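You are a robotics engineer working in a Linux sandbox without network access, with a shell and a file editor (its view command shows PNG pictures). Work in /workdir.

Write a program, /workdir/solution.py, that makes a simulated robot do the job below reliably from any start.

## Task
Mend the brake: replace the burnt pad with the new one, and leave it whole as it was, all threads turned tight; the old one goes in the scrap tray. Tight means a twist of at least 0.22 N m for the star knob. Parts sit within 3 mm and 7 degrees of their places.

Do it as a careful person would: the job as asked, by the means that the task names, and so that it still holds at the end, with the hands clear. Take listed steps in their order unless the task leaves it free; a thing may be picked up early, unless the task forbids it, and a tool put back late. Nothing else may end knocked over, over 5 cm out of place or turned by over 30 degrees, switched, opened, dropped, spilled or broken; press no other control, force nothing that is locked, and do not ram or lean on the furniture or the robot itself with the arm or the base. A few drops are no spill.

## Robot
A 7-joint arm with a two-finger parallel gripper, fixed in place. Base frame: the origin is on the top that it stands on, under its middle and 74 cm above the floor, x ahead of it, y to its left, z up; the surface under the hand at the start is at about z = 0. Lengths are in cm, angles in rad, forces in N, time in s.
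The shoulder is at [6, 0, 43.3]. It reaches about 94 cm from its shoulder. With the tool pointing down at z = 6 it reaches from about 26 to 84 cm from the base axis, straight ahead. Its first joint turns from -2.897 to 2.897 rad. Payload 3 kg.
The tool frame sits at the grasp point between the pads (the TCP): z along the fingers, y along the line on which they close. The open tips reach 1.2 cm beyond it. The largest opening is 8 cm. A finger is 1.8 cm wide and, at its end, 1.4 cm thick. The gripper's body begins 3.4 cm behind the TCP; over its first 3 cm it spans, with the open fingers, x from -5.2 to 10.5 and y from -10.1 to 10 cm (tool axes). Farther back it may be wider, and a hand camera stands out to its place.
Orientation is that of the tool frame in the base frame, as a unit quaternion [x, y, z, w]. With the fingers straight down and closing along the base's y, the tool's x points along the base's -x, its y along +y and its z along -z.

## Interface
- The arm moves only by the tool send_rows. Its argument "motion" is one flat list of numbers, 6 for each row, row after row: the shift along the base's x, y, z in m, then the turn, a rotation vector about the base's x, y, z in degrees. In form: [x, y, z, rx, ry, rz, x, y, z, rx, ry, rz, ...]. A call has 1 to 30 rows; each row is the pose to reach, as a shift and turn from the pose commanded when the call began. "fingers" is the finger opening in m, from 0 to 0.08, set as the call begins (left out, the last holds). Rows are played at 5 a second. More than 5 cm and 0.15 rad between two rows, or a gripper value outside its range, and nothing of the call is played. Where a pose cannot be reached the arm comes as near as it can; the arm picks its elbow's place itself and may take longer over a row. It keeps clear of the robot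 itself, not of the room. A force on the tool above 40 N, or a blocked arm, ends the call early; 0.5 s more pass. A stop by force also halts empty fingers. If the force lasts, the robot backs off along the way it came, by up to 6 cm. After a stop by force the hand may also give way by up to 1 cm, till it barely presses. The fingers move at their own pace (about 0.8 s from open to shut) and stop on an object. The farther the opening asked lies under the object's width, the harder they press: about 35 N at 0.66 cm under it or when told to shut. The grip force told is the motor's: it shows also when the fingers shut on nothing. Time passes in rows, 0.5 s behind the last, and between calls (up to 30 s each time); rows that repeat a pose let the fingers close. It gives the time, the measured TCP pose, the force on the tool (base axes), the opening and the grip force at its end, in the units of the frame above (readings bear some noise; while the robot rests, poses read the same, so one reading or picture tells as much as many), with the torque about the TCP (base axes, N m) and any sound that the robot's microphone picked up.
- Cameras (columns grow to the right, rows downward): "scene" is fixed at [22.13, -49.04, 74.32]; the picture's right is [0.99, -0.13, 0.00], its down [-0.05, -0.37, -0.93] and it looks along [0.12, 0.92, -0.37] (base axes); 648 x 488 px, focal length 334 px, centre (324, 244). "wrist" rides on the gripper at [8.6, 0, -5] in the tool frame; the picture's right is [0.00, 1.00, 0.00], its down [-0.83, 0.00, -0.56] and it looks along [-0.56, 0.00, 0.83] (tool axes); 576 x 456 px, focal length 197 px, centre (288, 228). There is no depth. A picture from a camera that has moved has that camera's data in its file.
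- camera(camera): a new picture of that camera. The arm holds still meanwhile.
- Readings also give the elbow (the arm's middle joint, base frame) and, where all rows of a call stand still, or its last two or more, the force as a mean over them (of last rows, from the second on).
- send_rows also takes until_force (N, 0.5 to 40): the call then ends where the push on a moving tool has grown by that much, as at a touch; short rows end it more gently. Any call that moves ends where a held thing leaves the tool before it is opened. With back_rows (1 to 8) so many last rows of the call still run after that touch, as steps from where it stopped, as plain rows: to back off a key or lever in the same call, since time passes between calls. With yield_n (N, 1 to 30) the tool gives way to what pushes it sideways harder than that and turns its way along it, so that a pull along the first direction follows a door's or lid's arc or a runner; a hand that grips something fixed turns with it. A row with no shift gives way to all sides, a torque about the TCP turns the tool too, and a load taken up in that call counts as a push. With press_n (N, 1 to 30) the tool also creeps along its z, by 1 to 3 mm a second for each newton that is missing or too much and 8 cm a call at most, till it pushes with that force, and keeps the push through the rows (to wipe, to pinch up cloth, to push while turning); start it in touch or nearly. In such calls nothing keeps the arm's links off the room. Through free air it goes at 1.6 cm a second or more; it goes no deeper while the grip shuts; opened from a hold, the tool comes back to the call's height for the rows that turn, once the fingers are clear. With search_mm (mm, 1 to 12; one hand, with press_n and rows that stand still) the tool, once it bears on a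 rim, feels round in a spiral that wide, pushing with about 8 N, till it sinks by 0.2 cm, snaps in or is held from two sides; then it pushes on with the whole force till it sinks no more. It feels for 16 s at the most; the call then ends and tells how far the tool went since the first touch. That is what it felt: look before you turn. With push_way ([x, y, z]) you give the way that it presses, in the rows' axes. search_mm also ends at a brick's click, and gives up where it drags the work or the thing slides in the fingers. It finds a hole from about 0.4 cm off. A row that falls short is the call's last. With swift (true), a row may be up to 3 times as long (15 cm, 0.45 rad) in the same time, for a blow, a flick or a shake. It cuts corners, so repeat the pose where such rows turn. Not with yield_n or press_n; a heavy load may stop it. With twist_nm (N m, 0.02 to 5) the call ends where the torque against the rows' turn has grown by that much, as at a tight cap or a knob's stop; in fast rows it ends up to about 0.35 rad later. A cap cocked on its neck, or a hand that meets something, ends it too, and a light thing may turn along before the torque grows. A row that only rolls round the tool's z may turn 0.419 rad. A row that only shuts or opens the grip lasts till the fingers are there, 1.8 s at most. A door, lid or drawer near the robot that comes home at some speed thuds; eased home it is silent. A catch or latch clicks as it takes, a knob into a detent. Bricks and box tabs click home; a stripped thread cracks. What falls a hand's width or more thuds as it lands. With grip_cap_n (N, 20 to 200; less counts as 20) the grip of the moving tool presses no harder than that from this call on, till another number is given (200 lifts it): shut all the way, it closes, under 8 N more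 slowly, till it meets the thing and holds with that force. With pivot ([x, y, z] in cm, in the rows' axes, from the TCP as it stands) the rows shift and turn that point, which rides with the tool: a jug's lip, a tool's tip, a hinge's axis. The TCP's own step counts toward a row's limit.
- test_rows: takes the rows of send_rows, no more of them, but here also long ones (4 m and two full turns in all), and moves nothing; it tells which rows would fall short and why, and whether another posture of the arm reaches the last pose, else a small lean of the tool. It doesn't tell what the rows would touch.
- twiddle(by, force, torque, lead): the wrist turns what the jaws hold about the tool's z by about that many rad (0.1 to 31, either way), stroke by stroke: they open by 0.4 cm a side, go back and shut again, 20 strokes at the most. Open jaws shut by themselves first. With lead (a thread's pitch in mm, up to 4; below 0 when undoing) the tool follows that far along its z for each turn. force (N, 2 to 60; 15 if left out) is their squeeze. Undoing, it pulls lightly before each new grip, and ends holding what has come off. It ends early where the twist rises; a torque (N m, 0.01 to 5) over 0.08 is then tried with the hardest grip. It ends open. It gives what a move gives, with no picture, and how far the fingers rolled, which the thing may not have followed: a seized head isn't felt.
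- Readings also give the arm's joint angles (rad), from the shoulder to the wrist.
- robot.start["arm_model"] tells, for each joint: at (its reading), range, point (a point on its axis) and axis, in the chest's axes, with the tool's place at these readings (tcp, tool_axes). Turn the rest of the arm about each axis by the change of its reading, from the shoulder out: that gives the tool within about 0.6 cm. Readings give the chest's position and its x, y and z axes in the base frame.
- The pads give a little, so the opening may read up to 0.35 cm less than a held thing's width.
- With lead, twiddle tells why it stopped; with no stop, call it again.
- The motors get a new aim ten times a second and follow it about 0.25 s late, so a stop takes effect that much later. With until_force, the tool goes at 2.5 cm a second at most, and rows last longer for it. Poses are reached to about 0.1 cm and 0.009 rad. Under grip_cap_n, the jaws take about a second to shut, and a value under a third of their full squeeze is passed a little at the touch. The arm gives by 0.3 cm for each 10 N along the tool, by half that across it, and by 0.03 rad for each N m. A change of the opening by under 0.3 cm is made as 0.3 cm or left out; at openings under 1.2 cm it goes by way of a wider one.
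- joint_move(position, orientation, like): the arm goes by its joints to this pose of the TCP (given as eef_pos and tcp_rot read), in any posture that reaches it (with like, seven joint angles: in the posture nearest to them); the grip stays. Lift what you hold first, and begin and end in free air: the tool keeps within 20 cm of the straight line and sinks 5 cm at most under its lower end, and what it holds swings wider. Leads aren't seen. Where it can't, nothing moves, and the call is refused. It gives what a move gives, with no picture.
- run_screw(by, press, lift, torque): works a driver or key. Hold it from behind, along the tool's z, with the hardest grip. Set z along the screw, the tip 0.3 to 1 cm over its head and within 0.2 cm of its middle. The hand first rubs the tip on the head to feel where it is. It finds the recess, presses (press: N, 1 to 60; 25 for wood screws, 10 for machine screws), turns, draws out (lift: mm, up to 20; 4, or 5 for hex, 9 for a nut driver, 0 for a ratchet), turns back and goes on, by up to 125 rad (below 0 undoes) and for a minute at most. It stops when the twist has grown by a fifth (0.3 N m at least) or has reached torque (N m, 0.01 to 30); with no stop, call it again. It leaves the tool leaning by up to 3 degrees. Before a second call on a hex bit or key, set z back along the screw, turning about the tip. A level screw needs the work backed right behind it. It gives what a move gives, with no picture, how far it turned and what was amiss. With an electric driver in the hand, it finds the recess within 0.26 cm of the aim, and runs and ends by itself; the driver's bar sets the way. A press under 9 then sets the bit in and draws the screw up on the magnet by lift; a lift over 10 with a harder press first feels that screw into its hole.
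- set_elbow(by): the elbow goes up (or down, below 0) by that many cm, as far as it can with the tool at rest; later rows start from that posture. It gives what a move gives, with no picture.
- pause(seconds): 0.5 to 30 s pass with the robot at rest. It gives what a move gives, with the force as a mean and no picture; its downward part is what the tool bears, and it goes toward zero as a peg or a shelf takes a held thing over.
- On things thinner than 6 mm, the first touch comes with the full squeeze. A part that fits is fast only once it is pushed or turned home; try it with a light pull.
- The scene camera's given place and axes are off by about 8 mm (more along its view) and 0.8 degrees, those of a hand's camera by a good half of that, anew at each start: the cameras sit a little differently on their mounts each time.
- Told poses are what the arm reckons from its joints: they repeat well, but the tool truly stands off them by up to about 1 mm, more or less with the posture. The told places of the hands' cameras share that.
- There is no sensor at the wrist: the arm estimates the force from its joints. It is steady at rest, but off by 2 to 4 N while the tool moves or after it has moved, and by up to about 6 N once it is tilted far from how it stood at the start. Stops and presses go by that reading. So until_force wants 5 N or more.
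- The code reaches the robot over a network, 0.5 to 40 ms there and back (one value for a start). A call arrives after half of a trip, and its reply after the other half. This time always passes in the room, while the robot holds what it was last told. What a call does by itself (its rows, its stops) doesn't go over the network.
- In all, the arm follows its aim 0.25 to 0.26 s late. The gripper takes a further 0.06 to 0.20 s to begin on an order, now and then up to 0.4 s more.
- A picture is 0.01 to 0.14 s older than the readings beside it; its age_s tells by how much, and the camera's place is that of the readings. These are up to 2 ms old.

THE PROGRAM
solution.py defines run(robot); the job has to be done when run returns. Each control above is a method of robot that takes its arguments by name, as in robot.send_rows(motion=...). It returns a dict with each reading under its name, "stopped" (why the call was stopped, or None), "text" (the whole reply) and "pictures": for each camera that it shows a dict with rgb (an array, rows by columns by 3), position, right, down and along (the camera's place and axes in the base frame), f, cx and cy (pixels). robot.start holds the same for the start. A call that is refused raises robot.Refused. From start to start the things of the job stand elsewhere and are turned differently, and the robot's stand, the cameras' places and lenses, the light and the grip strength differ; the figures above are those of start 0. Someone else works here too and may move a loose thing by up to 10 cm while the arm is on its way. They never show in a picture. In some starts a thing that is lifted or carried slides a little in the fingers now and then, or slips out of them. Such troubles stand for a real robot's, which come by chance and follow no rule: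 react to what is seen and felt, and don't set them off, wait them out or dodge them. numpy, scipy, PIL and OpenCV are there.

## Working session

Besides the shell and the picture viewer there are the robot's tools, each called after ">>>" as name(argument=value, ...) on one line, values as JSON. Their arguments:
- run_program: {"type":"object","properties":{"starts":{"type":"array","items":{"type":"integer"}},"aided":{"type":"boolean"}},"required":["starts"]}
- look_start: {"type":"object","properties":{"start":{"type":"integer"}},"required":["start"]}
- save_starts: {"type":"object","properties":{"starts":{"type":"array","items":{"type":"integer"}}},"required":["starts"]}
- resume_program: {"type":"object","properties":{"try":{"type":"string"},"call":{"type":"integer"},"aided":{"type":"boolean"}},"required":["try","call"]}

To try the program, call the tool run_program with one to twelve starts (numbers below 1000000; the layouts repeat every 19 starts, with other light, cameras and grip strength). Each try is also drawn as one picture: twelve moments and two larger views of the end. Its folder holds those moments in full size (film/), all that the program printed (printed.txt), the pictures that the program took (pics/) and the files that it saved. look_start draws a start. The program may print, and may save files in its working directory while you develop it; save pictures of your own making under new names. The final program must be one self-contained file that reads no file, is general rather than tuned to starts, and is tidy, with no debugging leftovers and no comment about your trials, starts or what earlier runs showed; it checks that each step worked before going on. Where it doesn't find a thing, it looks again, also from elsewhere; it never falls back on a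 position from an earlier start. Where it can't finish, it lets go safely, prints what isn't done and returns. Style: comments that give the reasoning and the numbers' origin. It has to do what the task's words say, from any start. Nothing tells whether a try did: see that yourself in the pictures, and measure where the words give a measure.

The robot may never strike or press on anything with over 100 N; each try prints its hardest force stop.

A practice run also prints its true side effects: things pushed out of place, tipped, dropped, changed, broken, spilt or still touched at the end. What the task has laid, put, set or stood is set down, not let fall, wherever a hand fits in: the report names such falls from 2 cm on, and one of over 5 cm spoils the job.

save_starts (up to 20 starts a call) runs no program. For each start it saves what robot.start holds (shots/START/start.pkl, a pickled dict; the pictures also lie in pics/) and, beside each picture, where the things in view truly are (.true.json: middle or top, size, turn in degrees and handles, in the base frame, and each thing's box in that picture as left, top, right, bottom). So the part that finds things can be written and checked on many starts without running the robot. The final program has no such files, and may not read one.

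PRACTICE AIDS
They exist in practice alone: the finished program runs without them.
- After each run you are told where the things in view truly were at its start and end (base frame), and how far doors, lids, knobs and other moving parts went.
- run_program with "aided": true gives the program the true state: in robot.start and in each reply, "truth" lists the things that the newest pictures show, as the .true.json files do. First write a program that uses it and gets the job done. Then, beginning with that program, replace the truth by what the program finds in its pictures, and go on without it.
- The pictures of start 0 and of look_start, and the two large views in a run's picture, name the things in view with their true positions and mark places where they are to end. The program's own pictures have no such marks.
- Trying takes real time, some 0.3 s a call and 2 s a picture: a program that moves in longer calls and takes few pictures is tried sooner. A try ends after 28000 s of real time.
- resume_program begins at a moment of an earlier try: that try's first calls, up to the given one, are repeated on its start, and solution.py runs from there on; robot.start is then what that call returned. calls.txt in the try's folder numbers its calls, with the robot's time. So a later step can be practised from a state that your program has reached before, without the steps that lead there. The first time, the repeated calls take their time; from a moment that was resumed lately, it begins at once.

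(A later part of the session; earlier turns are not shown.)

```bash
cd /workdir; cat dev/src/3_arm.py dev/src/4_bench.py
```

```text
# ---------------------------------------------------------------------------------------------
# Moving. A stance is (x, y, z, yaw, pitch): the jaws always close along a level line. With a
# pitch the hand leans toward heading(yaw), which brings its camera over the grasp point.
# ---------------------------------------------------------------------------------------------

SHOULDER = np.array([6.0, 0.0])
MID_TWIST = 45 * DEG    # the yaw, from the arm's bearing, that centres the last joint


def hand_poses(stances):
    flat = np.reshape(stances, (-1, 5))
    poses = np.tile(np.eye(4), (len(flat), 1, 1))
    poses[:, :3, :3] = Rotation.from_euler("ZY", flat[:, 3:]).as_matrix() * [-1, 1, -1]
    poses[:, :3, 3] = flat[:, :3]
    return poses.reshape(np.shape(stances)[:-1] + (4, 4))


def raised(stance, by):
    return stance + np.array([0, 0, by, 0, 0])


def at_height(stance, z):
    return raised(stance, z - stance[2])


def bearing(point):
    return np.arctan2(point[..., 1] - SHOULDER[1], point[..., 0] - SHOULDER[0])


def twist(stance):
    return MID_TWIST + wrap(stance[..., 3] - bearing(stance) - MID_TWIST)


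def between(start, end, step=3.0, eased=True):
    """Rows from one stance to another: round the shoulder, and never past the last joint's stop."""
    a, b = (np.array([bearing(s), gap(s, SHOULDER), s[2], twist(s), s[4]]) for s in (start, end))
    change = b - a
    length = np.linalg.norm([change[0] * max(a[1], b[1]), change[1], change[2]])
    rows = max(length / step, np.hypot(change[0] + change[3], change[4]) / 0.12)
    share = np.linspace(0, 1, int(rows * (1.5 if eased else 1)) + 2)[1:, None]
    angle, radius, z, spin, pitch = (a + change * (share ** 2 * (3 - 2 * share) if eased else share)).T
    return np.c_[SHOULDER + radius[:, None] * np.c_[np.cos(angle), np.sin(angle)], z, angle + spin, pitch]


class Arm:
    """The robot's readings, its moves and its kinematics."""

    GRIP_FORCE = 35     # ten times the weight of the hub, the heaviest part
    TOUCH = 6           # just above what the force estimate drifts by in motion

    def __init__(self, robot):
        self.robot = robot
        self.read(robot.start)
        self.mount = np.linalg.inv(self.pose) @ camera_pose(robot.start["pictures"]["wrist"])
        self.mount_error = np.zeros(6)
        model = robot.start["arm_model"]
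        chest = frame(robot.start["chest position"], np.transpose(robot.start["chest axes"]))
        self.rest, self.limits = np.array(model["at"]), np.array(model["range"])
        self.pivots, self.axes = apply(chest, model["point"]), np.array(model["axis"]) @ chest[:3, :3].T
        self.tool = chest @ frame(model["tcp"], np.transpose(model["tool_axes"]))
        self.limits[3, 0] = 0.47    # the elbow's angle with the arm at full stretch

    def read(self, reply):
        self.pose = frame(reply["eef_pos"], Rotation.from_quat(reply["tcp_rot"]).as_matrix())
        self.opening, self.stopped = reply["gripper_width"], reply["stopped"] or ""
        self.joints = np.array(reply["joint angles"])
        return reply

    @property
    def stance(self):
        yaw = np.arctan2(-self.pose[0, 1], self.pose[1, 1])
        return np.r_[self.pose[:3, 3], yaw, np.arctan2(-self.pose[:3, 2] @ heading(yaw), -self.pose[2, 2])]

    def look(self):
        picture = self.robot.camera(camera="wrist")["pictures"]["wrist"]
        self.pose = camera_pose(picture) @ np.linalg.inv(self.mount)
        return View(picture, self.pose, self.opening, self.mount_error)

    def _rows(self, path):
        """Rows count from the pose as measured, so tracking errors do not add up."""
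        poses = hand_poses(path)
        turns = Rotation.from_matrix(poses[:, :3, :3] @ self.pose[:3, :3].T).as_rotvec() / DEG
        return np.c_[(poses[:, :3, 3] - self.pose[:3, 3]) / 100, turns].ravel().tolist()

    def can_follow(self, path):
        few = path[np.unique(np.linspace(0, len(path) - 1, 30).round().astype(int))]
        return "would fall short" not in self.robot.test_rows(motion=self._rows(few))

    def follow(self, path, **options):
        """Play the rows. True if they ran through, False if the touch asked for ended them."""
        path = np.vstack([path, path[-1]])
        for rows in np.array_split(path, len(path) // 24 + 1):    # each under half a turn
            self.read(self.robot.send_rows(motion=self._rows(rows), **options))
            if "as much as was asked" in self.stopped:
                return False
            if self.stopped:
                raise Trouble(self.stopped)
            if np.linalg.norm(self.pose[:3, 3] - rows[-1, :3]) > 1.0:
                raise Trouble("the arm fell short of its goal")
        return True

    def go(self, stance, step=3.0):
        self.follow(between(self.stance, stance, step))

    def feel(self, stance, step):
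        """Move till something is touched; True if the stance was reached untouched.

        The stop takes a quarter second, so `step`, the length of a row, sets how hard it lands.
        """
        return self.follow(between(self.stance, stance, step, eased=False), until_force=self.TOUCH)

    def set_jaws(self, opening):
        self.read(self.robot.send_rows(motion=[0.0] * 6 * (3 if opening else 6),
                                       fingers=min(opening, 8.0) / 100, grip_cap_n=self.GRIP_FORCE))

    def _chain(self, joints):
        """For many postures at once: the tool's poses, and each joint's pivot and axis."""
        turns = turn((self.axes * (joints - self.rest)[..., None]).reshape(-1, 3)).reshape(-1, 7, 3, 3)
        links = np.tile(np.eye(4), (len(joints), 7, 1, 1))
        links[..., :3, :3] = turns
        links[..., :3, 3] = self.pivots - np.einsum("njab,jb->nja", turns, self.pivots)
        for k in range(1, 7):
            links[:, k] = links[:, k - 1] @ links[:, k]
        pivots = np.einsum("njab,jb->nja", links[..., :3, :3], self.pivots) + links[..., :3, 3]
        return links[:, 6] @ self.tool, pivots, np.einsum("njab,jb->nja", links[..., :3, :3], self.axes)

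    def postures(self, stances):
        """Elbow-up joint angles for the stances, their least distance from a stop, and the pivots."""
        goals, low, high = hand_poses(stances), *self.limits.T
        joints = np.tile([0, 0.4, 0, 2.0, 0, 0.8, 0], (len(stances), 1))
        joints[:, 0], joints[:, 6] = bearing(stances), -twist(stances)
        for k in range(36):
            tools, pivots, axes = self._chain(joints)
            # 30 cm of shift weigh as much as a radian of turn.
            turns = Rotation.from_matrix(goals[:, :3, :3] @ tools[:, :3, :3].swapaxes(1, 2))
            error = np.c_[(goals - tools)[:, :3, 3] / 30, turns.as_rotvec()][..., None]
            slopes = np.dstack([np.cross(axes, tools[:, None, :3, 3] - pivots) / 30, axes])
            inverse = slopes @ np.linalg.inv(slopes.swapaxes(1, 2) @ slopes + 1e-3 * np.eye(6))
            wish = -0.3 * ((2 * joints - low - high) / (high - low)) ** 5 - 0.1 * joints * np.eye(7)[2]
            wish = wish[..., None] * (k < 30)
            change = (wish + inverse @ (error - slopes.swapaxes(1, 2) @ wish))[..., 0]
            joints = np.clip(joints + change / np.maximum(1, abs(change).max(1, keepdims=True) / 0.4), low, high)
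        margin = np.minimum(joints - low, high - joints).min(1)
        return joints, np.where(np.linalg.norm(error, axis=(1, 2)) < 0.003, margin, -1.0), pivots


# ---------------------------------------------------------------------------------------------
# What stands where, and how much room the hand has
# ---------------------------------------------------------------------------------------------

BARRED = 1e6    # the cost of a stance that cannot be taken


def skin(x, y, z):
    """Points 1.3 cm apart on the faces of a box."""
    grid = np.stack(np.meshgrid(*[np.linspace(a, b, int((b - a) / 1.3) + 2) for a, b in (x, y, z)]), -1)
    inner = np.zeros(grid.shape[:3], bool)
    inner[1:-1, 1:-1, 1:-1] = True
    return grid[~inner]


HAND_BODY = np.vstack([skin((-2.1, 2.1), (-10.3, 10.3), (-11.0, -3.4)),     # body
                       skin((-5.2, -2.1), (-1.8, 1.8), (-8.5, -4.5)),       # box on its back
                       skin((7.6, 11.2), (-1.8, 1.8), (-8.8, -4.5)),        # camera
                       skin((2.1, 7.6), (-1.0, 1.0), (-10.5, -7.5)),        # the camera's stalk
                       skin((-4.5, 4.5), (-10.0, 4.5), (-17.0, -11.5))[::3]])   # last link


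def finger_points(opening):
    return np.vstack([block * share + np.roll(block, 1, 0) * (1 - share)
                      for block in finger_blocks(opening) for share in (1.0, 0.5)])


def pillar(pose, half_sizes, radius, top):
    """An obstacle that rises from the bench: a rectangle grown by a radius, up to `top`."""
    return [*pose[:2, 3], yaw_of(pose), *half_sizes, radius, top]


def shortfall(have, want):
    return np.maximum(0, 1 - have / want) ** 2


class Bench:
    """The known things as pillars, and a map of the bare bench for everything else."""

    STAND = pillar(upright((-2.5, 4.5), 0, 0), (17.5, 17.5), 0, 10.0)   # the robot's own foot plate
    TALL = 28.0     # what is unknown counts as this high: a little over the leaflet
    SPAN = 130      # the map reaches this far from the base, in cells of 1 cm

    def __init__(self):
        self.plate = self.tray = self.room = None
        self.stack = [OLD_PAD, HUB, RING, SPRING, KNOB]     # on the spindle, from below
        self.loose = {}                                     # shape -> pose, for the other parts

    def seat(self, shape):
        return self.plate @ upright((0, 0), shape.seat, 0)

    def floor(self, point):
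        """The height of what a part lies on at this point."""
        for pose, shape, z in ((self.plate, PLATE, PLATE.height), (self.tray, TRAY, TRAY_FLOOR)):
            if pose is not None and all(abs(apply(np.linalg.inv(pose), point)[:2]) < shape.points[:, :2].max(0)):
                return z
        return 0.0

    def pillars(self, skip=None):
        found = [self.STAND]
        if self.plate is not None:
            found.append(pillar(self.plate, (7.0, 4.5), 0, PLATE.height))
            found += [pillar(self.plate @ upright((x, y), 0, 0), (0, 0), 0.6, 1.5)      # its bolts
                      for x in (-5.7, 5.7) for y in (-3.2, 3.2)]
            if skip not in self.stack:
                found.append(pillar(self.plate, (0, 0), BOSS_RADIUS, OLD_PAD.seat))
                found.append(pillar(self.plate, (0, 0), SPINDLE_RADIUS, SPINDLE_TOP))
                found += [pillar(self.plate, (0, 0), part.radius, part.seat + part.height) for part in self.stack]
        if self.tray is not None:
            half, wall = TRAY.points[:, :2].max(0) - TRAY_WALL / 2, TRAY_WALL / 2
            found += [pillar(self.tray @ upright(side * half * across, 0, 0), half * across[::-1], wall, TRAY.height)
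                      for side in (-1, 1) for across in np.eye(2)]
        for shape, pose in self.loose.items():
            if shape is not skip:
                points, middle = apply(pose, shape.points), apply(pose, shape.middle)
                radius = np.hypot(*(points - middle)[:, :2].T).max()
                found.append(pillar(upright(middle, 0, 0), (0, 0), radius, points[:, 2].max()))
        return np.array(found)

    @staticmethod
    def _beside(points, pillar_):
        """Level distance from a pillar's wall; negative inside."""
        x, y, yaw, half_length, half_width, radius, _ = np.float32(pillar_)
        dx, dy, cos, sin = points[..., 0] - x, points[..., 1] - y, np.cos(yaw), np.sin(yaw)
        along, across = abs(dx * cos + dy * sin) - half_length, abs(dy * cos - dx * sin) - half_width
        return np.hypot(np.maximum(along, 0), np.maximum(across, 0)) - radius

    def map(self, views):
        """Bench is wherever some view shows blue or a known thing stands; the rest is unknown."""
        x, y = np.meshgrid(*[np.arange(-self.SPAN, self.SPAN + 1.0)] * 2)
        cells = np.dstack([x, y, np.zeros_like(x)])
        bare = np.any([sample(cv2.medianBlur(np.uint8(view.colours["blue"]), 5), view.project(cells)) > 0.5
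                       for view in views], 0)
        for known in self.pillars():
            bare |= self._beside(cells, known) < 2.5     # with the strip that it hides or shades
        if self.tray is not None:
            bare |= self._beside(cells, pillar(self.tray, TRAY.points[:, :2].max(0), 0, 0)) <= 0
        bare = cv2.morphologyEx(np.uint8(bare), cv2.MORPH_CLOSE, disc(3))
        self.room = (cv2.distanceTransform(bare, cv2.DIST_L2, 5)
                     - cv2.distanceTransform(1 - bare, cv2.DIST_L2, 5))

    def room_at(self, points):
        """Level distance to the bench's edge or the nearest unknown thing; negative beyond it."""
        cell = np.clip(np.round(np.asarray(points)[..., :2]).astype(int) + self.SPAN, 0, 2 * self.SPAN)
        return self.room[cell[..., 1], cell[..., 0]]

    def crowding(self, spots, radius):
        """The cost of standing a part at these spots: it wants room for the hand all round."""
        return (sum(shortfall(self._beside(spots, p) - radius, 9.0) for p in self.pillars())
                + 4 * shortfall(self.room_at(spots), 22.0))

    def risk(self, points, skip=None, thickness=0.0):
        """The cost of each set of points (first axis) coming near things.

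        Known things are placed to 2 mm or so and bar a stance that comes closer. The unknown only
        costs, though dearly: much of it is the empty space beyond the bench's edge.
        """
        cost = np.zeros(len(points))
        low, high = points.min((0, 1)), points.max((0, 1))
        for known in self.pillars(skip):
            reach = np.hypot(*known[3:5]) + known[5] + thickness + 2
            if any(known[:2] < low[:2] - reach) or any(known[:2] > high[:2] + reach):
                continue
            distance = np.hypot(np.maximum(self._beside(points, known), 0),
                                np.maximum(points[..., 2] - known[6], 0)).min(1) - thickness
            cost += 2 * shortfall(distance, 2.0) + BARRED * (distance < 0.12)
        if self.room is not None:
            room, above = self.room_at(points), points[..., 2] - self.TALL
            distance = np.where((room > 0) & (above > 0), np.hypot(room, above), np.maximum(room, above))
            cost += 4 * shortfall(distance.min(1) - thickness, 5.0)
        return cost
```

```bash
cd /workdir; sed -n 1,340p dev/src/5_job.py
```

```text
# ---------------------------------------------------------------------------------------------
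# The job
# ---------------------------------------------------------------------------------------------

# The spindle stands 9.7 cm over the pad, and the hand's body begins 3.4 cm behind the grasp point.
# At this pitch the spindle passes in front of the body while the hand's back still clears the bench.
SLANT = 48 * DEG
LEVEL_CAMERA = 34 * DEG     # at this pitch the camera looks straight down
BUILD_ORDER = [NEW_PAD, HUB, RING, SPRING, KNOB]
THREAD_PITCH = 1.5          # mm
THREAD_START = 12.3         # the knob's underside once it has dropped over the spindle's tip
TIGHT = 0.38                # N m: well over the 0.22 asked for, and under the 0.55 where jaws slip
STANDS = 8 * DEG            # a part tilted by less than this stands upright


def grip_stance(shape, pose, yaw, pitch):
    """The stance that takes the part across its axis, with the fingers' lowest corner on it."""
    drop = 0.9 * abs(np.sin(pitch)) + 1.2 * np.cos(pitch)
    ahead = (0.9 * np.cos(pitch) - 1.2 * abs(np.sin(pitch))) * np.clip(pitch / SLANT, -1, 1)
    if tilt_of(pose) < STANDS:
        point = pose[:3, 3] + (shape.grip + drop) * UP
    else:
        _, low, high = max(shape.slabs, key=lambda slab: slab[0].max())
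        point = apply(pose, (low + high) / 2 * UP)
        point[2] = max(point[2], apply(pose, shape.points)[:, 2].min() + 0.15 + drop)
    return np.r_[point - ahead * heading(yaw), yaw, pitch]


def grip_yaws(shape, pose, liked):
    """The yaws at which the jaws meet the part squarely."""
    if np.sin(tilt_of(pose)) > np.sin(STANDS):
        return np.arctan2(pose[1, 2], pose[0, 2]) + np.array([0, np.pi])
    if shape is KNOB:
        return yaw_of(pose) + np.arange(6) * KNOB.period
    return liked + np.arange(24) * 15 * DEG


@dataclass
class Hold:
    """A part in the jaws, and its pose in the tool frame."""
    shape: Shape
    pose: np.ndarray

    @property
    def level_pitch(self):
        """The hand's pitch at which the part stands upright."""
        return np.arctan2(self.pose[0, 2], -self.pose[2, 2])

    def stance(self, xy, z, yaw, pitch):
        """The stance that has the middle of the part's underside over xy, its lowest point at z."""
        part = hand_poses([0, 0, 0, yaw, pitch]) @ self.pose
        return np.r_[xy[:2] - part[:2, 3], z - apply(part, self.shape.points)[:, 2].min(), yaw, pitch]

    def lowest(self, hand):
        return apply(hand @ self.pose, self.shape.points)[:, 2].min()


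class Job:
    def __init__(self, robot):
        self.arm, self.bench = Arm(robot), Bench()
        self.hold = None        # what is in the jaws
        self.lost = {}          # shape -> where it was last, for parts that have to be searched for
        self.work_yaw = None    # the hand's yaw at the spindle
        self.scrapped = self.tight = False

    # ----- choosing and reaching stances -----

    def risk(self, stances, opening, skip=None, hold=None):
        """The cost of each stance for the hand, and for the part in it."""
        poses = hand_poses(stances)
        points = np.vstack([HAND_BODY, finger_points(opening)]
                           + ([apply(hold.pose, hold.shape.points[::3])] if hold else []))
        points = np.float32(points @ poses[:, :3, :3].swapaxes(1, 2) + poses[:, None, :3, 3])
        lowest = points[:, :len(HAND_BODY), 2].min(1)
        return self.bench.risk(points, skip) + shortfall(lowest, 0.7) + BARRED * (lowest < 0.3)

    def strain(self, stances):
        """The cost of each stance for the arm: joints near their stops, the wrist near things."""
        _, margin, pivots = self.arm.postures(stances)
        forearm = [pivots[:, 5] + share * (pivots[:, 3] - pivots[:, 5]) for share in (0, 0.2, 0.4)]
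        wrist = np.stack(forearm + [hand_poses(stances)[:, :3] @ [0, 0, -21, 1]], 1)
        return (4 * shortfall(margin, 0.6) + BARRED * (margin < 0.03)
                + self.bench.risk(wrist, thickness=6.0))

    def rank(self, options, dislike, opening, skip=None, hold=None):
        """The cost of each option, which is a short list of stances to be taken in turn."""
        options = np.array(options)
        cost = dislike + sum(self.risk(s, opening, skip, hold) for s in options.swapaxes(0, 1))
        best = np.argsort(cost)[:300]
        total = np.full(len(cost), BARRED)
        total[best] = cost[best] + np.max([self.strain(s) for s in options[best].swapaxes(0, 1)], 0)
        return total

    def choose(self, options, dislike, opening, skip=None, hold=None):
        """The cheapest option that the arm confirms it can follow from where it is."""
        cost = self.rank(options, dislike, opening, skip, hold)
        for k in np.argsort(cost)[:15]:
            if cost[k] < BARRED:
                legs = [between(a, b) for a, b in zip(options[k], options[k][1:])]
                if self.arm.can_follow(np.vstack(self.route(options[k][0]) + legs)):
                    return k
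        raise Trouble("there is no clear stance within reach")

    def route(self, goal):
        """Straight up, across at the lowest height that is clear, and straight down."""
        start = self.arm.stance
        least = max(start[2], goal[2])
        heights = np.arange(least, max(least, 36.0) + 0.1, 2.0)
        across = np.vstack([start, between(start, goal, 2.0, eased=False)])
        cost = [self.risk(np.array([at_height(s, z) for s in across]), self.arm.opening, hold=self.hold).max()
                + 0.03 * z for z in heights]
        z = heights[np.argmin(cost)]
        corners = [start, at_height(start, z), at_height(goal, z), goal]
        return [between(a, b) for a, b in zip(corners, corners[1:]) if abs(a - b).max() > 1e-6] or [goal[None]]

    def travel(self, goal):
        self.arm.follow(np.vstack(self.route(goal)))

    def look_from(self, point, yaw, pitch):
        """A picture with the camera at about this point, and the hand's yaw as near as may be."""
        turns = np.arange(-165, 181, 15) * DEG
        camera = [(hand_poses([0, 0, 0, yaw + t, pitch]) @ self.arm.mount)[:3, 3] for t in turns]
        options = [[np.r_[point - offset, yaw + t, pitch]] for t, offset in zip(turns, camera)]
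        self.travel(options[self.choose(options, abs(turns), self.arm.opening, hold=self.hold)][0])
        return self.arm.look()

    def overviews(self, points, height):
        """Pictures from above those of the points that the camera can be brought over."""
        for point in points:
            angle, radius = bearing(np.asarray(point)), np.clip(gap(point, SHOULDER), 34, 64)
            eye = np.r_[SHOULDER, height] + radius * heading(angle)
            try:
                yield self.look_from(eye, angle + 75 * DEG, LEVEL_CAMERA)
            except Trouble:
                continue

    # ----- finding things -----

    def find_brake(self):
        """Look outward from high up, first ahead of the hand, then to both sides."""
        self.arm.go(at_height(self.arm.stance, max(self.arm.stance[2], 36)))
        first = bearing(self.arm.stance)
        for angle in np.clip(first + np.array([0, 50, -50, 100, -100, 150, -150]) * DEG, -2.4, 2.4):
            self.arm.go(np.r_[np.r_[SHOULDER, 44] + 40 * heading(angle), angle, 0])
            quality, pose = self.arm.look().scan(PLATE)
            if quality > 0.15:      # the brake scores 0.25 and more, its drawings under 0.1
                return pose
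        raise Trouble("the brake was not found")

    def survey(self):
        """Calibrate the camera, place the brake, the tray and the new pad, and map the bench."""
        rough = self.find_brake()[:3, 3]
        views = []
        # Views that differ in yaw, pitch and height tell the camera's six errors apart. All keep
        # the hand above the leaflet, whose place is not known yet.
        for spin, pitch, height in ((-90, 30, 49), (0, 0, 37), (90, 30, 49), (165, 0, 37), (60, 45, 42)):
            yaw = bearing(rough) + spin * DEG
            eye = rough + height * UP - (0 if pitch else 8) * heading(yaw)
            views.append(self.look_from(eye, yaw, pitch * DEG))
        self.arm.mount_error, agreeing = calibrate(views)
        quality, plate = max((view.scan(PLATE) for view in views), key=lambda find: find[0])
        if agreeing < 40 or quality < 0.25:
            raise Trouble("the views of the brake do not agree")
        self.bench.plate = fit(views, PLATE, plate, RESTING)[0]
        self.find_tray(views)
        self.bench.map(views)
        for _, pose in self.sightings(NEW_PAD, views, rough)[:1]:
            self.bench.loose[NEW_PAD] = pose
        self.bench.map(views)
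        if NEW_PAD not in self.bench.loose:
            self.lost[NEW_PAD] = rough

    def around(self, point, distance):
        return [point + distance * heading(bearing(point) + k * 90 * DEG) for k in (1, 3, 2, 0)]

    def find_tray(self, views):
        """Take the tray from these views, or add views from round the brake till it shows."""
        more = self.overviews(self.around(self.bench.plate[:3, 3], 25), 48)
        while True:
            quality, pose = max((view.scan(TRAY) for view in views), key=lambda find: find[0])
            if quality > 0.2:       # it scores 0.25 when half hidden; nothing else passes 0.1
                self.bench.tray = pose
                return
            view = next(more, None)
            if view is None:
                raise Trouble("the scrap tray was not found")
            views.append(view)

    def sightings(self, shape, views, near):
        """Where the views show the part on the bench, apart from other things; the likeliest first."""
        others = [pose[:3, 3] for other, pose in self.bench.loose.items() if other is not shape]
        others.append(self.bench.plate[:3, 3])
        finds = [(quality - 0.004 * gap(pose[:3, 3], near), pose)
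                 for view in views for quality, pose in view.find(shape, self.bench.floor)
                 if quality > 0.2 and self.bench.room_at(pose[:3, 3]) > -1
                 and all(gap(apply(pose, shape.middle), other) > 2.2 for other in others)]
        return sorted(finds, key=lambda find: -find[0])

    def inspect(self, shape, point):
        """Settle a part's pose from two close views: one alone cannot tell how it lies."""
        for height in (20, 27):
            try:
                views = [self.look_from(np.r_[point[:2], height], self.arm.stance[3], LEVEL_CAMERA)]
                break
            except Trouble:
                views = []
        views = views or list(self.overviews([point], 32))
        if not views:
            return False
        middle = self.arm.stance
        options = [[middle + np.r_[7 * heading(middle[3] + side * 90 * DEG), 0, 0]] for side in (1, -1, 0)]
        self.travel(options[self.choose(options, np.array([0, 0, 1.0]), self.arm.opening)][0])
        views.append(self.arm.look())
        best, most = None, 0.55
        for _, guess in self.sightings(shape, views, point):
            if gap(guess[:3, 3], point) < 6:
                # A pose that rests flat is believed unless a leaning one fits clearly better.
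                for freedom, doubt in ((RESTING, 0.0), (LEANING, 0.1)):
                    pose, support = fit(views, shape, guess, freedom)
                    if support - doubt > most:
                        best, most = pose, support - doubt
        if best is not None:
            self.bench.loose[shape] = best
        return best is not None

    def search(self, shape):
        """Find a part that fell or was moved: on the bench near its last place, then farther off."""
        last = self.lost[shape]
        self.arm.set_jaws(8)
        tried = []
        for view in self.overviews([last] + self.around(last, 14) + self.around(last, 28), 40):
            for _, pose in self.sightings(shape, [view], last):
                if all(gap(pose[:3, 3], other) > 4 for other in tried):
                    tried.append(pose[:3, 3])
                    if self.inspect(shape, pose[:3, 3]):
                        del self.lost[shape]
                        return
        raise Trouble(f"the {shape.name} was not found")

    def watch(self, view, but=None):
        """Follow parts that someone has moved, so that the hand keeps clear of them."""
        for shape, pose in list(self.bench.loose.items()):
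            share = view.shows(shape, pose)
            if shape is not but and share is not None and share < 0.4:
                for _, new in self.sightings(shape, [view], pose[:3, 3])[:1]:
                    if gap(new[:3, 3], pose[:3, 3]) < 12:
                        self.bench.loose[shape] = new

    def refit_plate(self, view):
        """Place the brake as seen from the present posture, which cancels the arm's own errors."""
        pose, support = fit([view], PLATE, self.bench.plate, RESTING * 0.2, reaches=(5, 3, 2))
        if support < 0.4 or gap(pose[:3, 3], self.bench.plate[:3, 3]) > 0.6:
            raise Trouble("the brake's plate does not show clearly")
        self.bench.plate = pose

    def refit_hold(self, view):
        """Measure how the part sits in the jaws now: it may have slid."""
        shape, hand = self.hold.shape, self.arm.pose
        pose, support = fit([view], shape, hand @ self.hold.pose, IN_HAND, self.arm.stance[3], (16, 8, 4, 2))
        if support < 0.5:
            raise Trouble(f"the {shape.name} does not show clearly in the hand")
        self.hold.pose = np.linalg.inv(hand) @ pose

    # ----- taking and setting down -----

    def close_on(self, shape, pose):
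        self.arm.set_jaws(0)
        if self.arm.opening > 1.6:      # more than the bare spindle
            self.hold = Hold(shape, np.linalg.inv(self.arm.pose) @ pose)
            self.hold.pose[1, 3] -= apply(self.hold.pose, shape.middle)[1]      # the jaws centre it
        if not self.hold or (tilt_of(pose) < STANDS and abs(self.arm.opening - shape.width) > 0.6):
            self.hold = None
            self.arm.set_jaws(2 * shape.radius + 2)
            raise Trouble(f"the jaws missed the {shape.name}")

    def let_go(self, by=1.5):
        """Open the jaws, lift the hand off the part, and return where the part was left."""
        pose, self.hold = self.arm.pose @ self.hold.pose, None
        self.arm.set_jaws(self.arm.opening + by)
        self.arm.go(raised(self.arm.stance, 5), 1.5)
        return pose

    def lower(self, stance):
        """Lower the hand to where a part should land, and on till it does; returns how early it did."""
        if self.arm.stance[2] < stance[2] + 0.6 or self.arm.feel(raised(stance, 0.5), 0.45):
            self.arm.feel(raised(stance, -0.35), 0.12)
        return self.arm.stance[2] - stance[2]

    def grip_options(self, shape, pitches):
        """Ways to take a loose part, as (hover, grip), and how much each is disliked."""
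        pose = self.bench.loose[shape]
        grips = np.array([grip_stance(shape, pose, yaw, pitch)
                          for pitch in pitches for yaw in grip_yaws(shape, pose, self.work_yaw)])
        return np.stack([raised(grips, 5), grips], 1), 0.3 * np.sqrt(abs(wrap(grips[:, 3] - self.work_yaw)))

    def pick(self, shape, options, dislike):
        """Take a loose part, looking at it from just above and again before the jaws close."""
        opening = min(2 * shape.radius + 2, 8)
        hover, grip = options[self.choose(options, dislike, opening, shape)]
        self.arm.set_jaws(opening)
        self.travel(hover)
        view = self.arm.look()
        self.watch(view, shape)
        pose = self.confirm(shape, view, 1.0)
        yaw = min(grip_yaws(shape, pose, grip[3]), key=lambda yaw: abs(wrap(yaw - grip[3])))
        grip = grip_stance(shape, pose, yaw, grip[4])
        if self.risk(grip[None], opening, shape)[0] >= BARRED or abs(wrap(yaw - hover[3])) > 15 * DEG:
            raise Trouble(f"the {shape.name} needs another grip")
        self.arm.go(raised(grip, min(shape.height + 1, 4)))
        if not self.arm.feel(grip, 0.4) and self.arm.stance[2] > grip[2] + 0.25:
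            self.lose(shape)
            raise Trouble(f"the hand met something on its way to the {shape.name}")
        self.confirm(shape, self.arm.look(), 0.4, 0.3)
        try:
            self.close_on(shape, pose)
        except Trouble:
            self.lose(shape)
            raise
        del self.bench.loose[shape]
        self.arm.go(raised(self.arm.stance, 5), 1.5)

    def confirm(self, shape, view, leeway, least=0.5):
        """Refit a loose part where it is believed to be; if it is not there, it counts as lost."""
        believed = self.bench.loose[shape]
        pose, support = fit([view], shape, believed, RESTING)
        if shape.period:
            pose, support = fit([view], shape, view.spin(shape, pose), RESTING, reaches=(5, 3, 2))
        if support < least or gap(pose[:3, 3], believed[:3, 3]) > leeway:
            self.lose(shape)
            raise Trouble(f"the {shape.name} is not where it was")
        self.bench.loose[shape] = pose
        return pose

    def lose(self, shape):
        self.lost[shape] = self.bench.loose.pop(shape)[:3, 3]

    def parking(self):
        """A stance that stands the held part on bare bench near the brake, as upright as may be."""
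        hold, brake = self.hold, self.bench.plate[:3, 3]
```

```bash
cd /workdir; sed -n 340,680p dev/src/5_job.py
```

```text
        hold, brake = self.hold, self.bench.plate[:3, 3]
        spots = np.array([brake + radius * heading(angle) for radius in np.arange(14, 36, 3)
                          for angle in np.arange(0, 2 * np.pi, 3 / radius)])
        reach = np.hypot(*(spots[:, :2] - SHOULDER).T)
        cost = (2 * self.bench.crowding(spots, hold.shape.radius) + ((reach - 50) / 16) ** 2
                + 0.03 * np.hypot(*(spots - brake)[:, :2].T))
        level = hold.level_pitch
        toppled = not -25 * DEG < level < SLANT + 4 * DEG
        pitches = np.array([-35, -28, -20, 45, 52, 58]) * DEG if toppled else [level]
        pitches = sorted(pitches, key=lambda pitch: abs(wrap(pitch - level)))[:3]
        options, dislike = [], []
        for k in np.argsort(cost)[:20 if toppled else 60]:
            for change in np.arange(-150, 181, 30) * DEG:
                for pitch in pitches:
                    stance = hold.stance(spots[k], 0, self.arm.stance[3] + change, pitch)
                    options.append([raised(stance, 5), stance])
                    dislike.append(cost[k] + 0.6 * np.sqrt(abs(change)) + 8 * abs(wrap(pitch - level)))
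        return options[self.choose(options, np.array(dislike), self.arm.opening + 1.5, hold=hold)][1]

    def park(self):
        """Stand the held part on the bench."""
        shape = self.hold.shape
        for _ in range(3):
            stance = self.parking()
            self.travel(raised(stance, 6))
            view = self.arm.look()
            self.watch(view)
            if self.risk(stance[None], self.arm.opening + 1.5, hold=self.hold)[0] < BARRED:
                break
        self.refit_hold(view)
        stance = raised(stance, -self.hold.lowest(hand_poses(stance)))
        if self.lower(stance) > 0.5:
            raise Trouble(f"the {shape.name} landed on something")
        pose = self.let_go()
        self.bench.loose[shape] = upright(pose[:2, 3], 0, yaw_of(pose))
        if tilt_of(pose) > 2 * STANDS:
            self.lose(shape)    # it settles by itself, and has to be looked at anew
        else:
            self.confirm(shape, self.arm.look(), 1.0)

    def fetch(self, shape, pitch):
        """Take a loose part, upright, at this pitch. True if that was done.

        A part that has toppled, or lies where that grip has no room, is instead moved to a better
        place, turned toward upright as far as the hand can turn it.
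        """
        pose = self.bench.loose[shape]
        if tilt_of(pose) < STANDS:
            options, dislike = self.grip_options(shape, [pitch])
            cramped = self.rank(options, dislike, min(2 * shape.radius + 2, 8), shape).min()
            if cramped < 6:
                self.pick(shape, options, dislike)
                return True
            options, dislike = self.grip_options(shape, np.array([0, -20, 25, 48]) * DEG)
        else:
            options, dislike = self.grip_options(shape, np.array([-28, -20, -10, 0, 15, 30, 40, 50]) * DEG)
            for k, (_, grip) in enumerate(options):
                level = Hold(shape, np.linalg.inv(hand_poses(grip)) @ pose).level_pitch
                left = 0 if -25 * DEG < level < 52 * DEG else abs(wrap(level - np.array([-25, 52]) * DEG)).min()
                dislike[k] += 8 * left
        self.pick(shape, options, dislike)
        self.park()
        return False

    # ----- work at the spindle -----

    def beside_spindle(self, stance, shift):
        return stance + np.r_[shift * heading(stance[3]), 0, 0]

    def choose_work_yaw(self):
        """One yaw for all slanted grips: parts that are carried without turning keep their own."""
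        yaws = bearing(self.bench.plate[:3, 3]) + np.arange(-120, 200, 10) * DEG
        grips = [grip_stance(OLD_PAD, self.bench.seat(OLD_PAD), yaw, SLANT) for yaw in yaws]
        options = [[self.beside_spindle(at_height(grip, 18), 11), at_height(grip, 18), grip] for grip in grips]
        cost = self.rank(options, 0.2 * abs(twist(np.array(grips)) - 60 * DEG), 8, OLD_PAD)
        self.work_yaw = yaws[np.argmin(cost)]

    def unscrew(self):
        """Turn the knob off its thread and lift it."""
        seat, yaw = self.bench.seat(KNOB), bearing(self.bench.plate[:3, 3]) + MID_TWIST
        self.arm.set_jaws(KNOB.width + 2)
        views = [self.look_from(seat[:3, 3] + 13 * UP, yaw, 0)]
        self.refit_plate(views[0])
        views.append(self.look_from(seat[:3, 3] + 11 * UP - 8.6 * heading(yaw), yaw, 0))
        pose = fit(views, KNOB, views[0].spin(KNOB, self.bench.seat(KNOB)), ON_SPINDLE)[0]
        pose, support = fit(views, KNOB, views[0].spin(KNOB, pose), ON_SPINDLE)
        if support < 0.5:
            raise Trouble("the knob does not show on the spindle")
        pose[:2, 3] = self.bench.plate[:2, 3]
        yaw = min(grip_yaws(KNOB, pose, yaw), key=lambda other: abs(wrap(other - yaw)))
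        grip = grip_stance(KNOB, pose, yaw, 0)
        self.arm.go(raised(grip, 3))
        if not self.arm.feel(grip, 0.4):
            raise Trouble("the hand met the knob")
        for _ in range(8):      # six turns free it, and a call makes about two
            self.arm.read(self.arm.robot.twiddle(by=-20, force=25, lead=-THREAD_PITCH))
            if "come off" in self.arm.stopped:
                break
        else:
            raise Trouble("the knob does not come off")
        self.bench.stack.remove(KNOB)
        self.tight = False
        self.hold = Hold(KNOB, np.linalg.inv(self.arm.pose)
                         @ upright(self.arm.stance, self.arm.stance[2] - 1.2 - KNOB.grip, self.arm.stance[3]))
        self.arm.set_jaws(0)
        self.arm.go(raised(self.arm.stance, 2.5), 0.6)
        self.hold.pose = np.linalg.inv(self.arm.pose) @ self.arm.look().spin(KNOB, self.arm.pose @ self.hold.pose)

    def slide_off(self, shape):
        """Lift the top part up and off the spindle."""
        opening = min(shape.width + 2.2, 8)
        yaws = self.work_yaw + np.arange(24) * 15 * DEG
        grips = np.array([grip_stance(shape, self.bench.seat(shape), yaw, SLANT) for yaw in yaws])
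        options = [[at_height(grip, 16), grip] for grip in grips]
        hover, grip = options[self.choose(options, np.sqrt(abs(wrap(yaws - self.work_yaw))), opening, shape)]
        self.arm.set_jaws(8)
        self.travel(hover)
        view = self.arm.look()
        self.refit_plate(view)
        self.watch(view)
        self.arm.set_jaws(opening)
        grip = grip_stance(shape, self.bench.seat(shape), grip[3], SLANT)
        self.arm.go(at_height(grip, 15))
        if not self.arm.feel(grip, 0.45) and self.arm.stance[2] > grip[2] + 0.25:
            raise Trouble(f"the hand met something on its way to the {shape.name}")
        self.close_on(shape, self.bench.seat(shape))
        self.bench.stack.remove(shape)
        self.lift_clear()

    def lift_clear(self):
        """Raise the held part straight up till it is clear of the spindle's tip."""
        rise = SPINDLE_TOP + 1.2 - self.hold.lowest(self.arm.pose)
        if rise > 0:
            self.arm.go(raised(self.arm.stance, rise), 0.8)

    def take_off(self, shape):
        if shape is KNOB:
            self.unscrew()
        else:
            self.slide_off(shape)
        self.park()

    def over_spindle(self, z, yaw):
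        """The stance that has the held part upright on the spindle's axis, its underside at z."""
        level = self.hold.level_pitch
        usual = 0 if self.hold.shape is KNOB else SLANT
        if abs(level - usual) > 7 * DEG:
            raise Trouble(f"the {self.hold.shape.name} has tilted in the jaws")
        # A tilt of up to 2.5 degrees is within the measurement's error, and within the parts' play.
        return self.hold.stance(self.bench.plate[:3, 3], z, yaw, level if abs(level - usual) > 2.5 * DEG else usual)

    def squared(self, yaw):
        """The hand's yaw next to this one at which a held pad's square hole lines up with the drive."""
        if self.hold.shape is not NEW_PAD:
            return yaw
        pad = hand_poses([0, 0, 0, yaw, SLANT]) @ self.hold.pose
        return yaw + wrap(yaw_of(self.bench.plate) - yaw_of(pad), NEW_PAD.period)

    def thread(self):
        """Bring the held part down the spindle: the knob to its thread, the others to their seats."""
        shape = self.hold.shape
        seat = THREAD_START if shape is KNOB else shape.seat
        liked = bearing(self.bench.plate[:3, 3]) + MID_TWIST if shape is KNOB else self.work_yaw
        yaws = np.array([self.squared(liked + k * 15 * DEG) for k in range(0, 24, 6 if shape is NEW_PAD else 1)])
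        # Held off to the side, the part shows against bare bench, and the whole plate shows beyond it.
        options = [[self.beside_spindle(self.over_spindle(SPINDLE_TOP + 1.5, yaw), 11),
                    self.over_spindle(SPINDLE_TOP + 1.5, yaw), self.over_spindle(seat, yaw)] for yaw in yaws]
        self.bench.stack.append(shape)
        try:
            cost = 0.5 * np.sqrt(abs(wrap(yaws - liked)))
            aside = options[self.choose(options, cost, shape.width + 1.5, shape)][0]
        finally:
            self.bench.stack.remove(shape)
        for attempt in range(4):
            self.travel(aside)
            view = self.arm.look()
            self.refit_plate(view)
            self.refit_hold(view)
            self.arm.go(self.over_spindle(SPINDLE_TOP + 1.2, self.squared(aside[3])), 2.0)
            self.refit_hold(self.arm.look())
            yaw = self.squared(aside[3])
            # The last millimetres go as slowly as the descent, so the tracking error stays the same.
            self.arm.go(self.over_spindle(SPINDLE_TOP + 0.7, yaw), 0.3)
            self.arm.go(self.over_spindle(SPINDLE_TOP + 0.3, yaw), 0.15)
            goal = self.over_spindle(seat, yaw)
            entered = shape is KNOB or self.arm.feel(self.over_spindle(SPINDLE_TOP - 0.7, yaw), 0.12)
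            if entered and self.lower(goal) < (0.17 if shape is KNOB else 0.3):
                return
            self.lift_clear()
        raise Trouble(f"the {shape.name} does not go down the spindle")

    def put_on(self, shape):
        if not self.fetch(shape, 0 if shape is KNOB else SLANT):
            return
        self.thread()
        if shape is KNOB:
            self.hold = None
            self.bench.stack.append(KNOB)
            self.tighten()
            return
        self.bench.stack.append(shape)
        pose = self.let_go()
        self.arm.go(at_height(self.arm.stance, 16))
        view = self.arm.look()
        if (view.shows(shape, upright(self.bench.plate[:2, 3], shape.seat, yaw_of(pose))) or 0) < 0.4:
            self.bench.stack.remove(shape)
            self.lost[shape] = pose[:3, 3]
            raise Trouble(f"the {shape.name} does not show on its seat")

    def tighten(self):
        """Screw the knob down till the torque is reached twice running, the second time at once."""
        reached = False
        for _ in range(9):
            reply = self.arm.read(self.arm.robot.twiddle(by=20, force=20, lead=THREAD_PITCH, torque=TIGHT))
            again, reached = reached, "torque asked for" in self.arm.stopped
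            if again and reached and abs(reply["fingers rolled"]) < 0.5:
                break
        else:
            raise Trouble("the knob does not come tight")
        self.arm.set_jaws(KNOB.width + 2)
        self.arm.go(raised(self.arm.stance, 4), 1.5)
        # On a whole stack with every part seated, the knob ends at the height where it began.
        views = [self.arm.look(), self.look_from(self.bench.seat(KNOB)[:3, 3] + 13 * UP, self.arm.stance[3], 0)]
        pose, support = fit(views, KNOB, views[1].spin(KNOB, self.bench.seat(KNOB)), ON_SPINDLE)
        if support < 0.5 or abs(pose[2, 3] - KNOB.seat) > 0.3:
            raise Trouble("the knob is not down on the spring")
        self.tight = True

    # ----- the scrap tray -----

    def tray_options(self, hold):
        """Ways to lay a held pad on the tray's floor, as (hover, set down)."""
        tray = self.bench.tray
        spots = apply(tray, [[x, y, 0] for x in np.linspace(-2.4, 2.4, 7) for y in np.linspace(-1.5, 1.5, 5)])
        stances = np.array([hold.stance((0, 0), TRAY_FLOOR, yaw_of(tray) + yaw, hold.level_pitch)
                            for yaw in np.arange(0, 360, 10) * DEG])
        stances = (stances[:, None] + np.pad(spots, ((0, 0), (0, 2)))).reshape(-1, 5)
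        return np.stack([raised(stances, 7), stances], 1)

    def scrap(self):
        """Lay the burnt pad in the tray, taking it from the bench at the pitch that suits the tray.

        At the spindle's slant the hand would land on the tray's rim before the pad is down.
        """
        opening = OLD_PAD.width + 0.7
        holds = [Hold(OLD_PAD, np.linalg.inv(hand_poses(grip_stance(OLD_PAD, np.eye(4), 0, pitch * DEG))))
                 for pitch in (-20, 0, 20, 30, 36, 41)]
        costs = [self.rank(self.tray_options(hold), 0.0, opening, hold=hold).min() for hold in holds]
        if not self.fetch(OLD_PAD, holds[int(np.argmin(costs))].level_pitch):
            return
        for _ in range(3):
            options = self.tray_options(self.hold)
            hover, stance = options[self.choose(options, 0.0, opening, hold=self.hold)]
            self.travel(raised(stance, 13))
            view = self.arm.look()
            self.refit_hold(view)
            believed = self.bench.tray
            self.bench.tray, support = fit([view], TRAY, believed, RESTING)
            if support < 0.4:
                self.bench.tray = believed
                self.find_tray(list(self.overviews([believed[:3, 3]], 40)))
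            elif gap(self.bench.tray[:3, 3], believed[:3, 3]) < 0.5:
                break
        else:
            raise Trouble("the scrap tray does not show clearly")
        spot = apply(self.bench.tray @ np.linalg.inv(believed), (hand_poses(stance) @ self.hold.pose)[:3, 3])
        stance = self.hold.stance(spot, TRAY_FLOOR, stance[3], stance[4])
        self.arm.go(raised(stance, 4))
        if self.lower(stance) > 0.6:
            raise Trouble("the burnt pad does not reach the tray's floor")
        pose = self.let_go(0.7)
        self.bench.loose[OLD_PAD] = upright(pose[:2, 3], TRAY_FLOOR, yaw_of(pose))
        self.confirm(OLD_PAD, self.arm.look(), 1.5, 0.3)
        self.scrapped = True

    # ----- the whole job -----

    def step(self):
        """Do the next thing that is not done yet."""
        stack = self.bench.stack
        if self.bench.room is None:
            self.survey()
            self.choose_work_yaw()
        elif self.hold:
            self.park()
        elif self.lost:
            self.search(next(iter(self.lost)))
        elif OLD_PAD in stack:
            self.take_off(stack[-1])
        elif not self.scrapped:
            self.scrap()
        elif KNOB in stack:
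            self.take_off(KNOB)
        else:
            self.put_on(BUILD_ORDER[len(stack)])

    def recover(self):
        """After a trouble: note what has left the jaws, and get the hand up into free air."""
        self.arm.read(self.arm.robot.pause(seconds=1.5))
        if self.hold and self.arm.opening < 1.6:
            self.lost[self.hold.shape], self.hold = (self.arm.pose @ self.hold.pose)[:3, 3], None
        if self.hold and gap(self.arm.stance, self.bench.plate[:3, 3]) < 3:
            self.lift_clear()
            return
        if not self.hold:
            self.arm.set_jaws(8 if self.arm.opening < 1.6 else self.arm.opening)
        self.arm.go(at_height(self.arm.stance, max(self.arm.stance[2], 16)), 1.5)

    def undone(self):
        if OLD_PAD in self.bench.stack:
            return ["the burnt pad is still on the brake"]
        return ([f"the {part.name} is not on the brake" for part in BUILD_ORDER if part not in self.bench.stack]
                + ["the burnt pad is not in the scrap tray"] * (not self.scrapped)
                + ["the knob is not tight"] * (not self.tight))


def run(robot):
    job = Job(robot)
    troubles = 0
    for _ in range(60):     # an untroubled job takes twelve steps
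        if not job.undone() or troubles >= 15:
            break
        try:
            job.step()
        except (Trouble, robot.Refused) as trouble:
            troubles += 1
            print("Trying again:", trouble)
            try:
                job.recover()
            except (Trouble, robot.Refused) as further:
                print("While backing off:", further)
    print("Not done: " + "; ".join(job.undone()) if job.undone() else "The brake is mended.")
```

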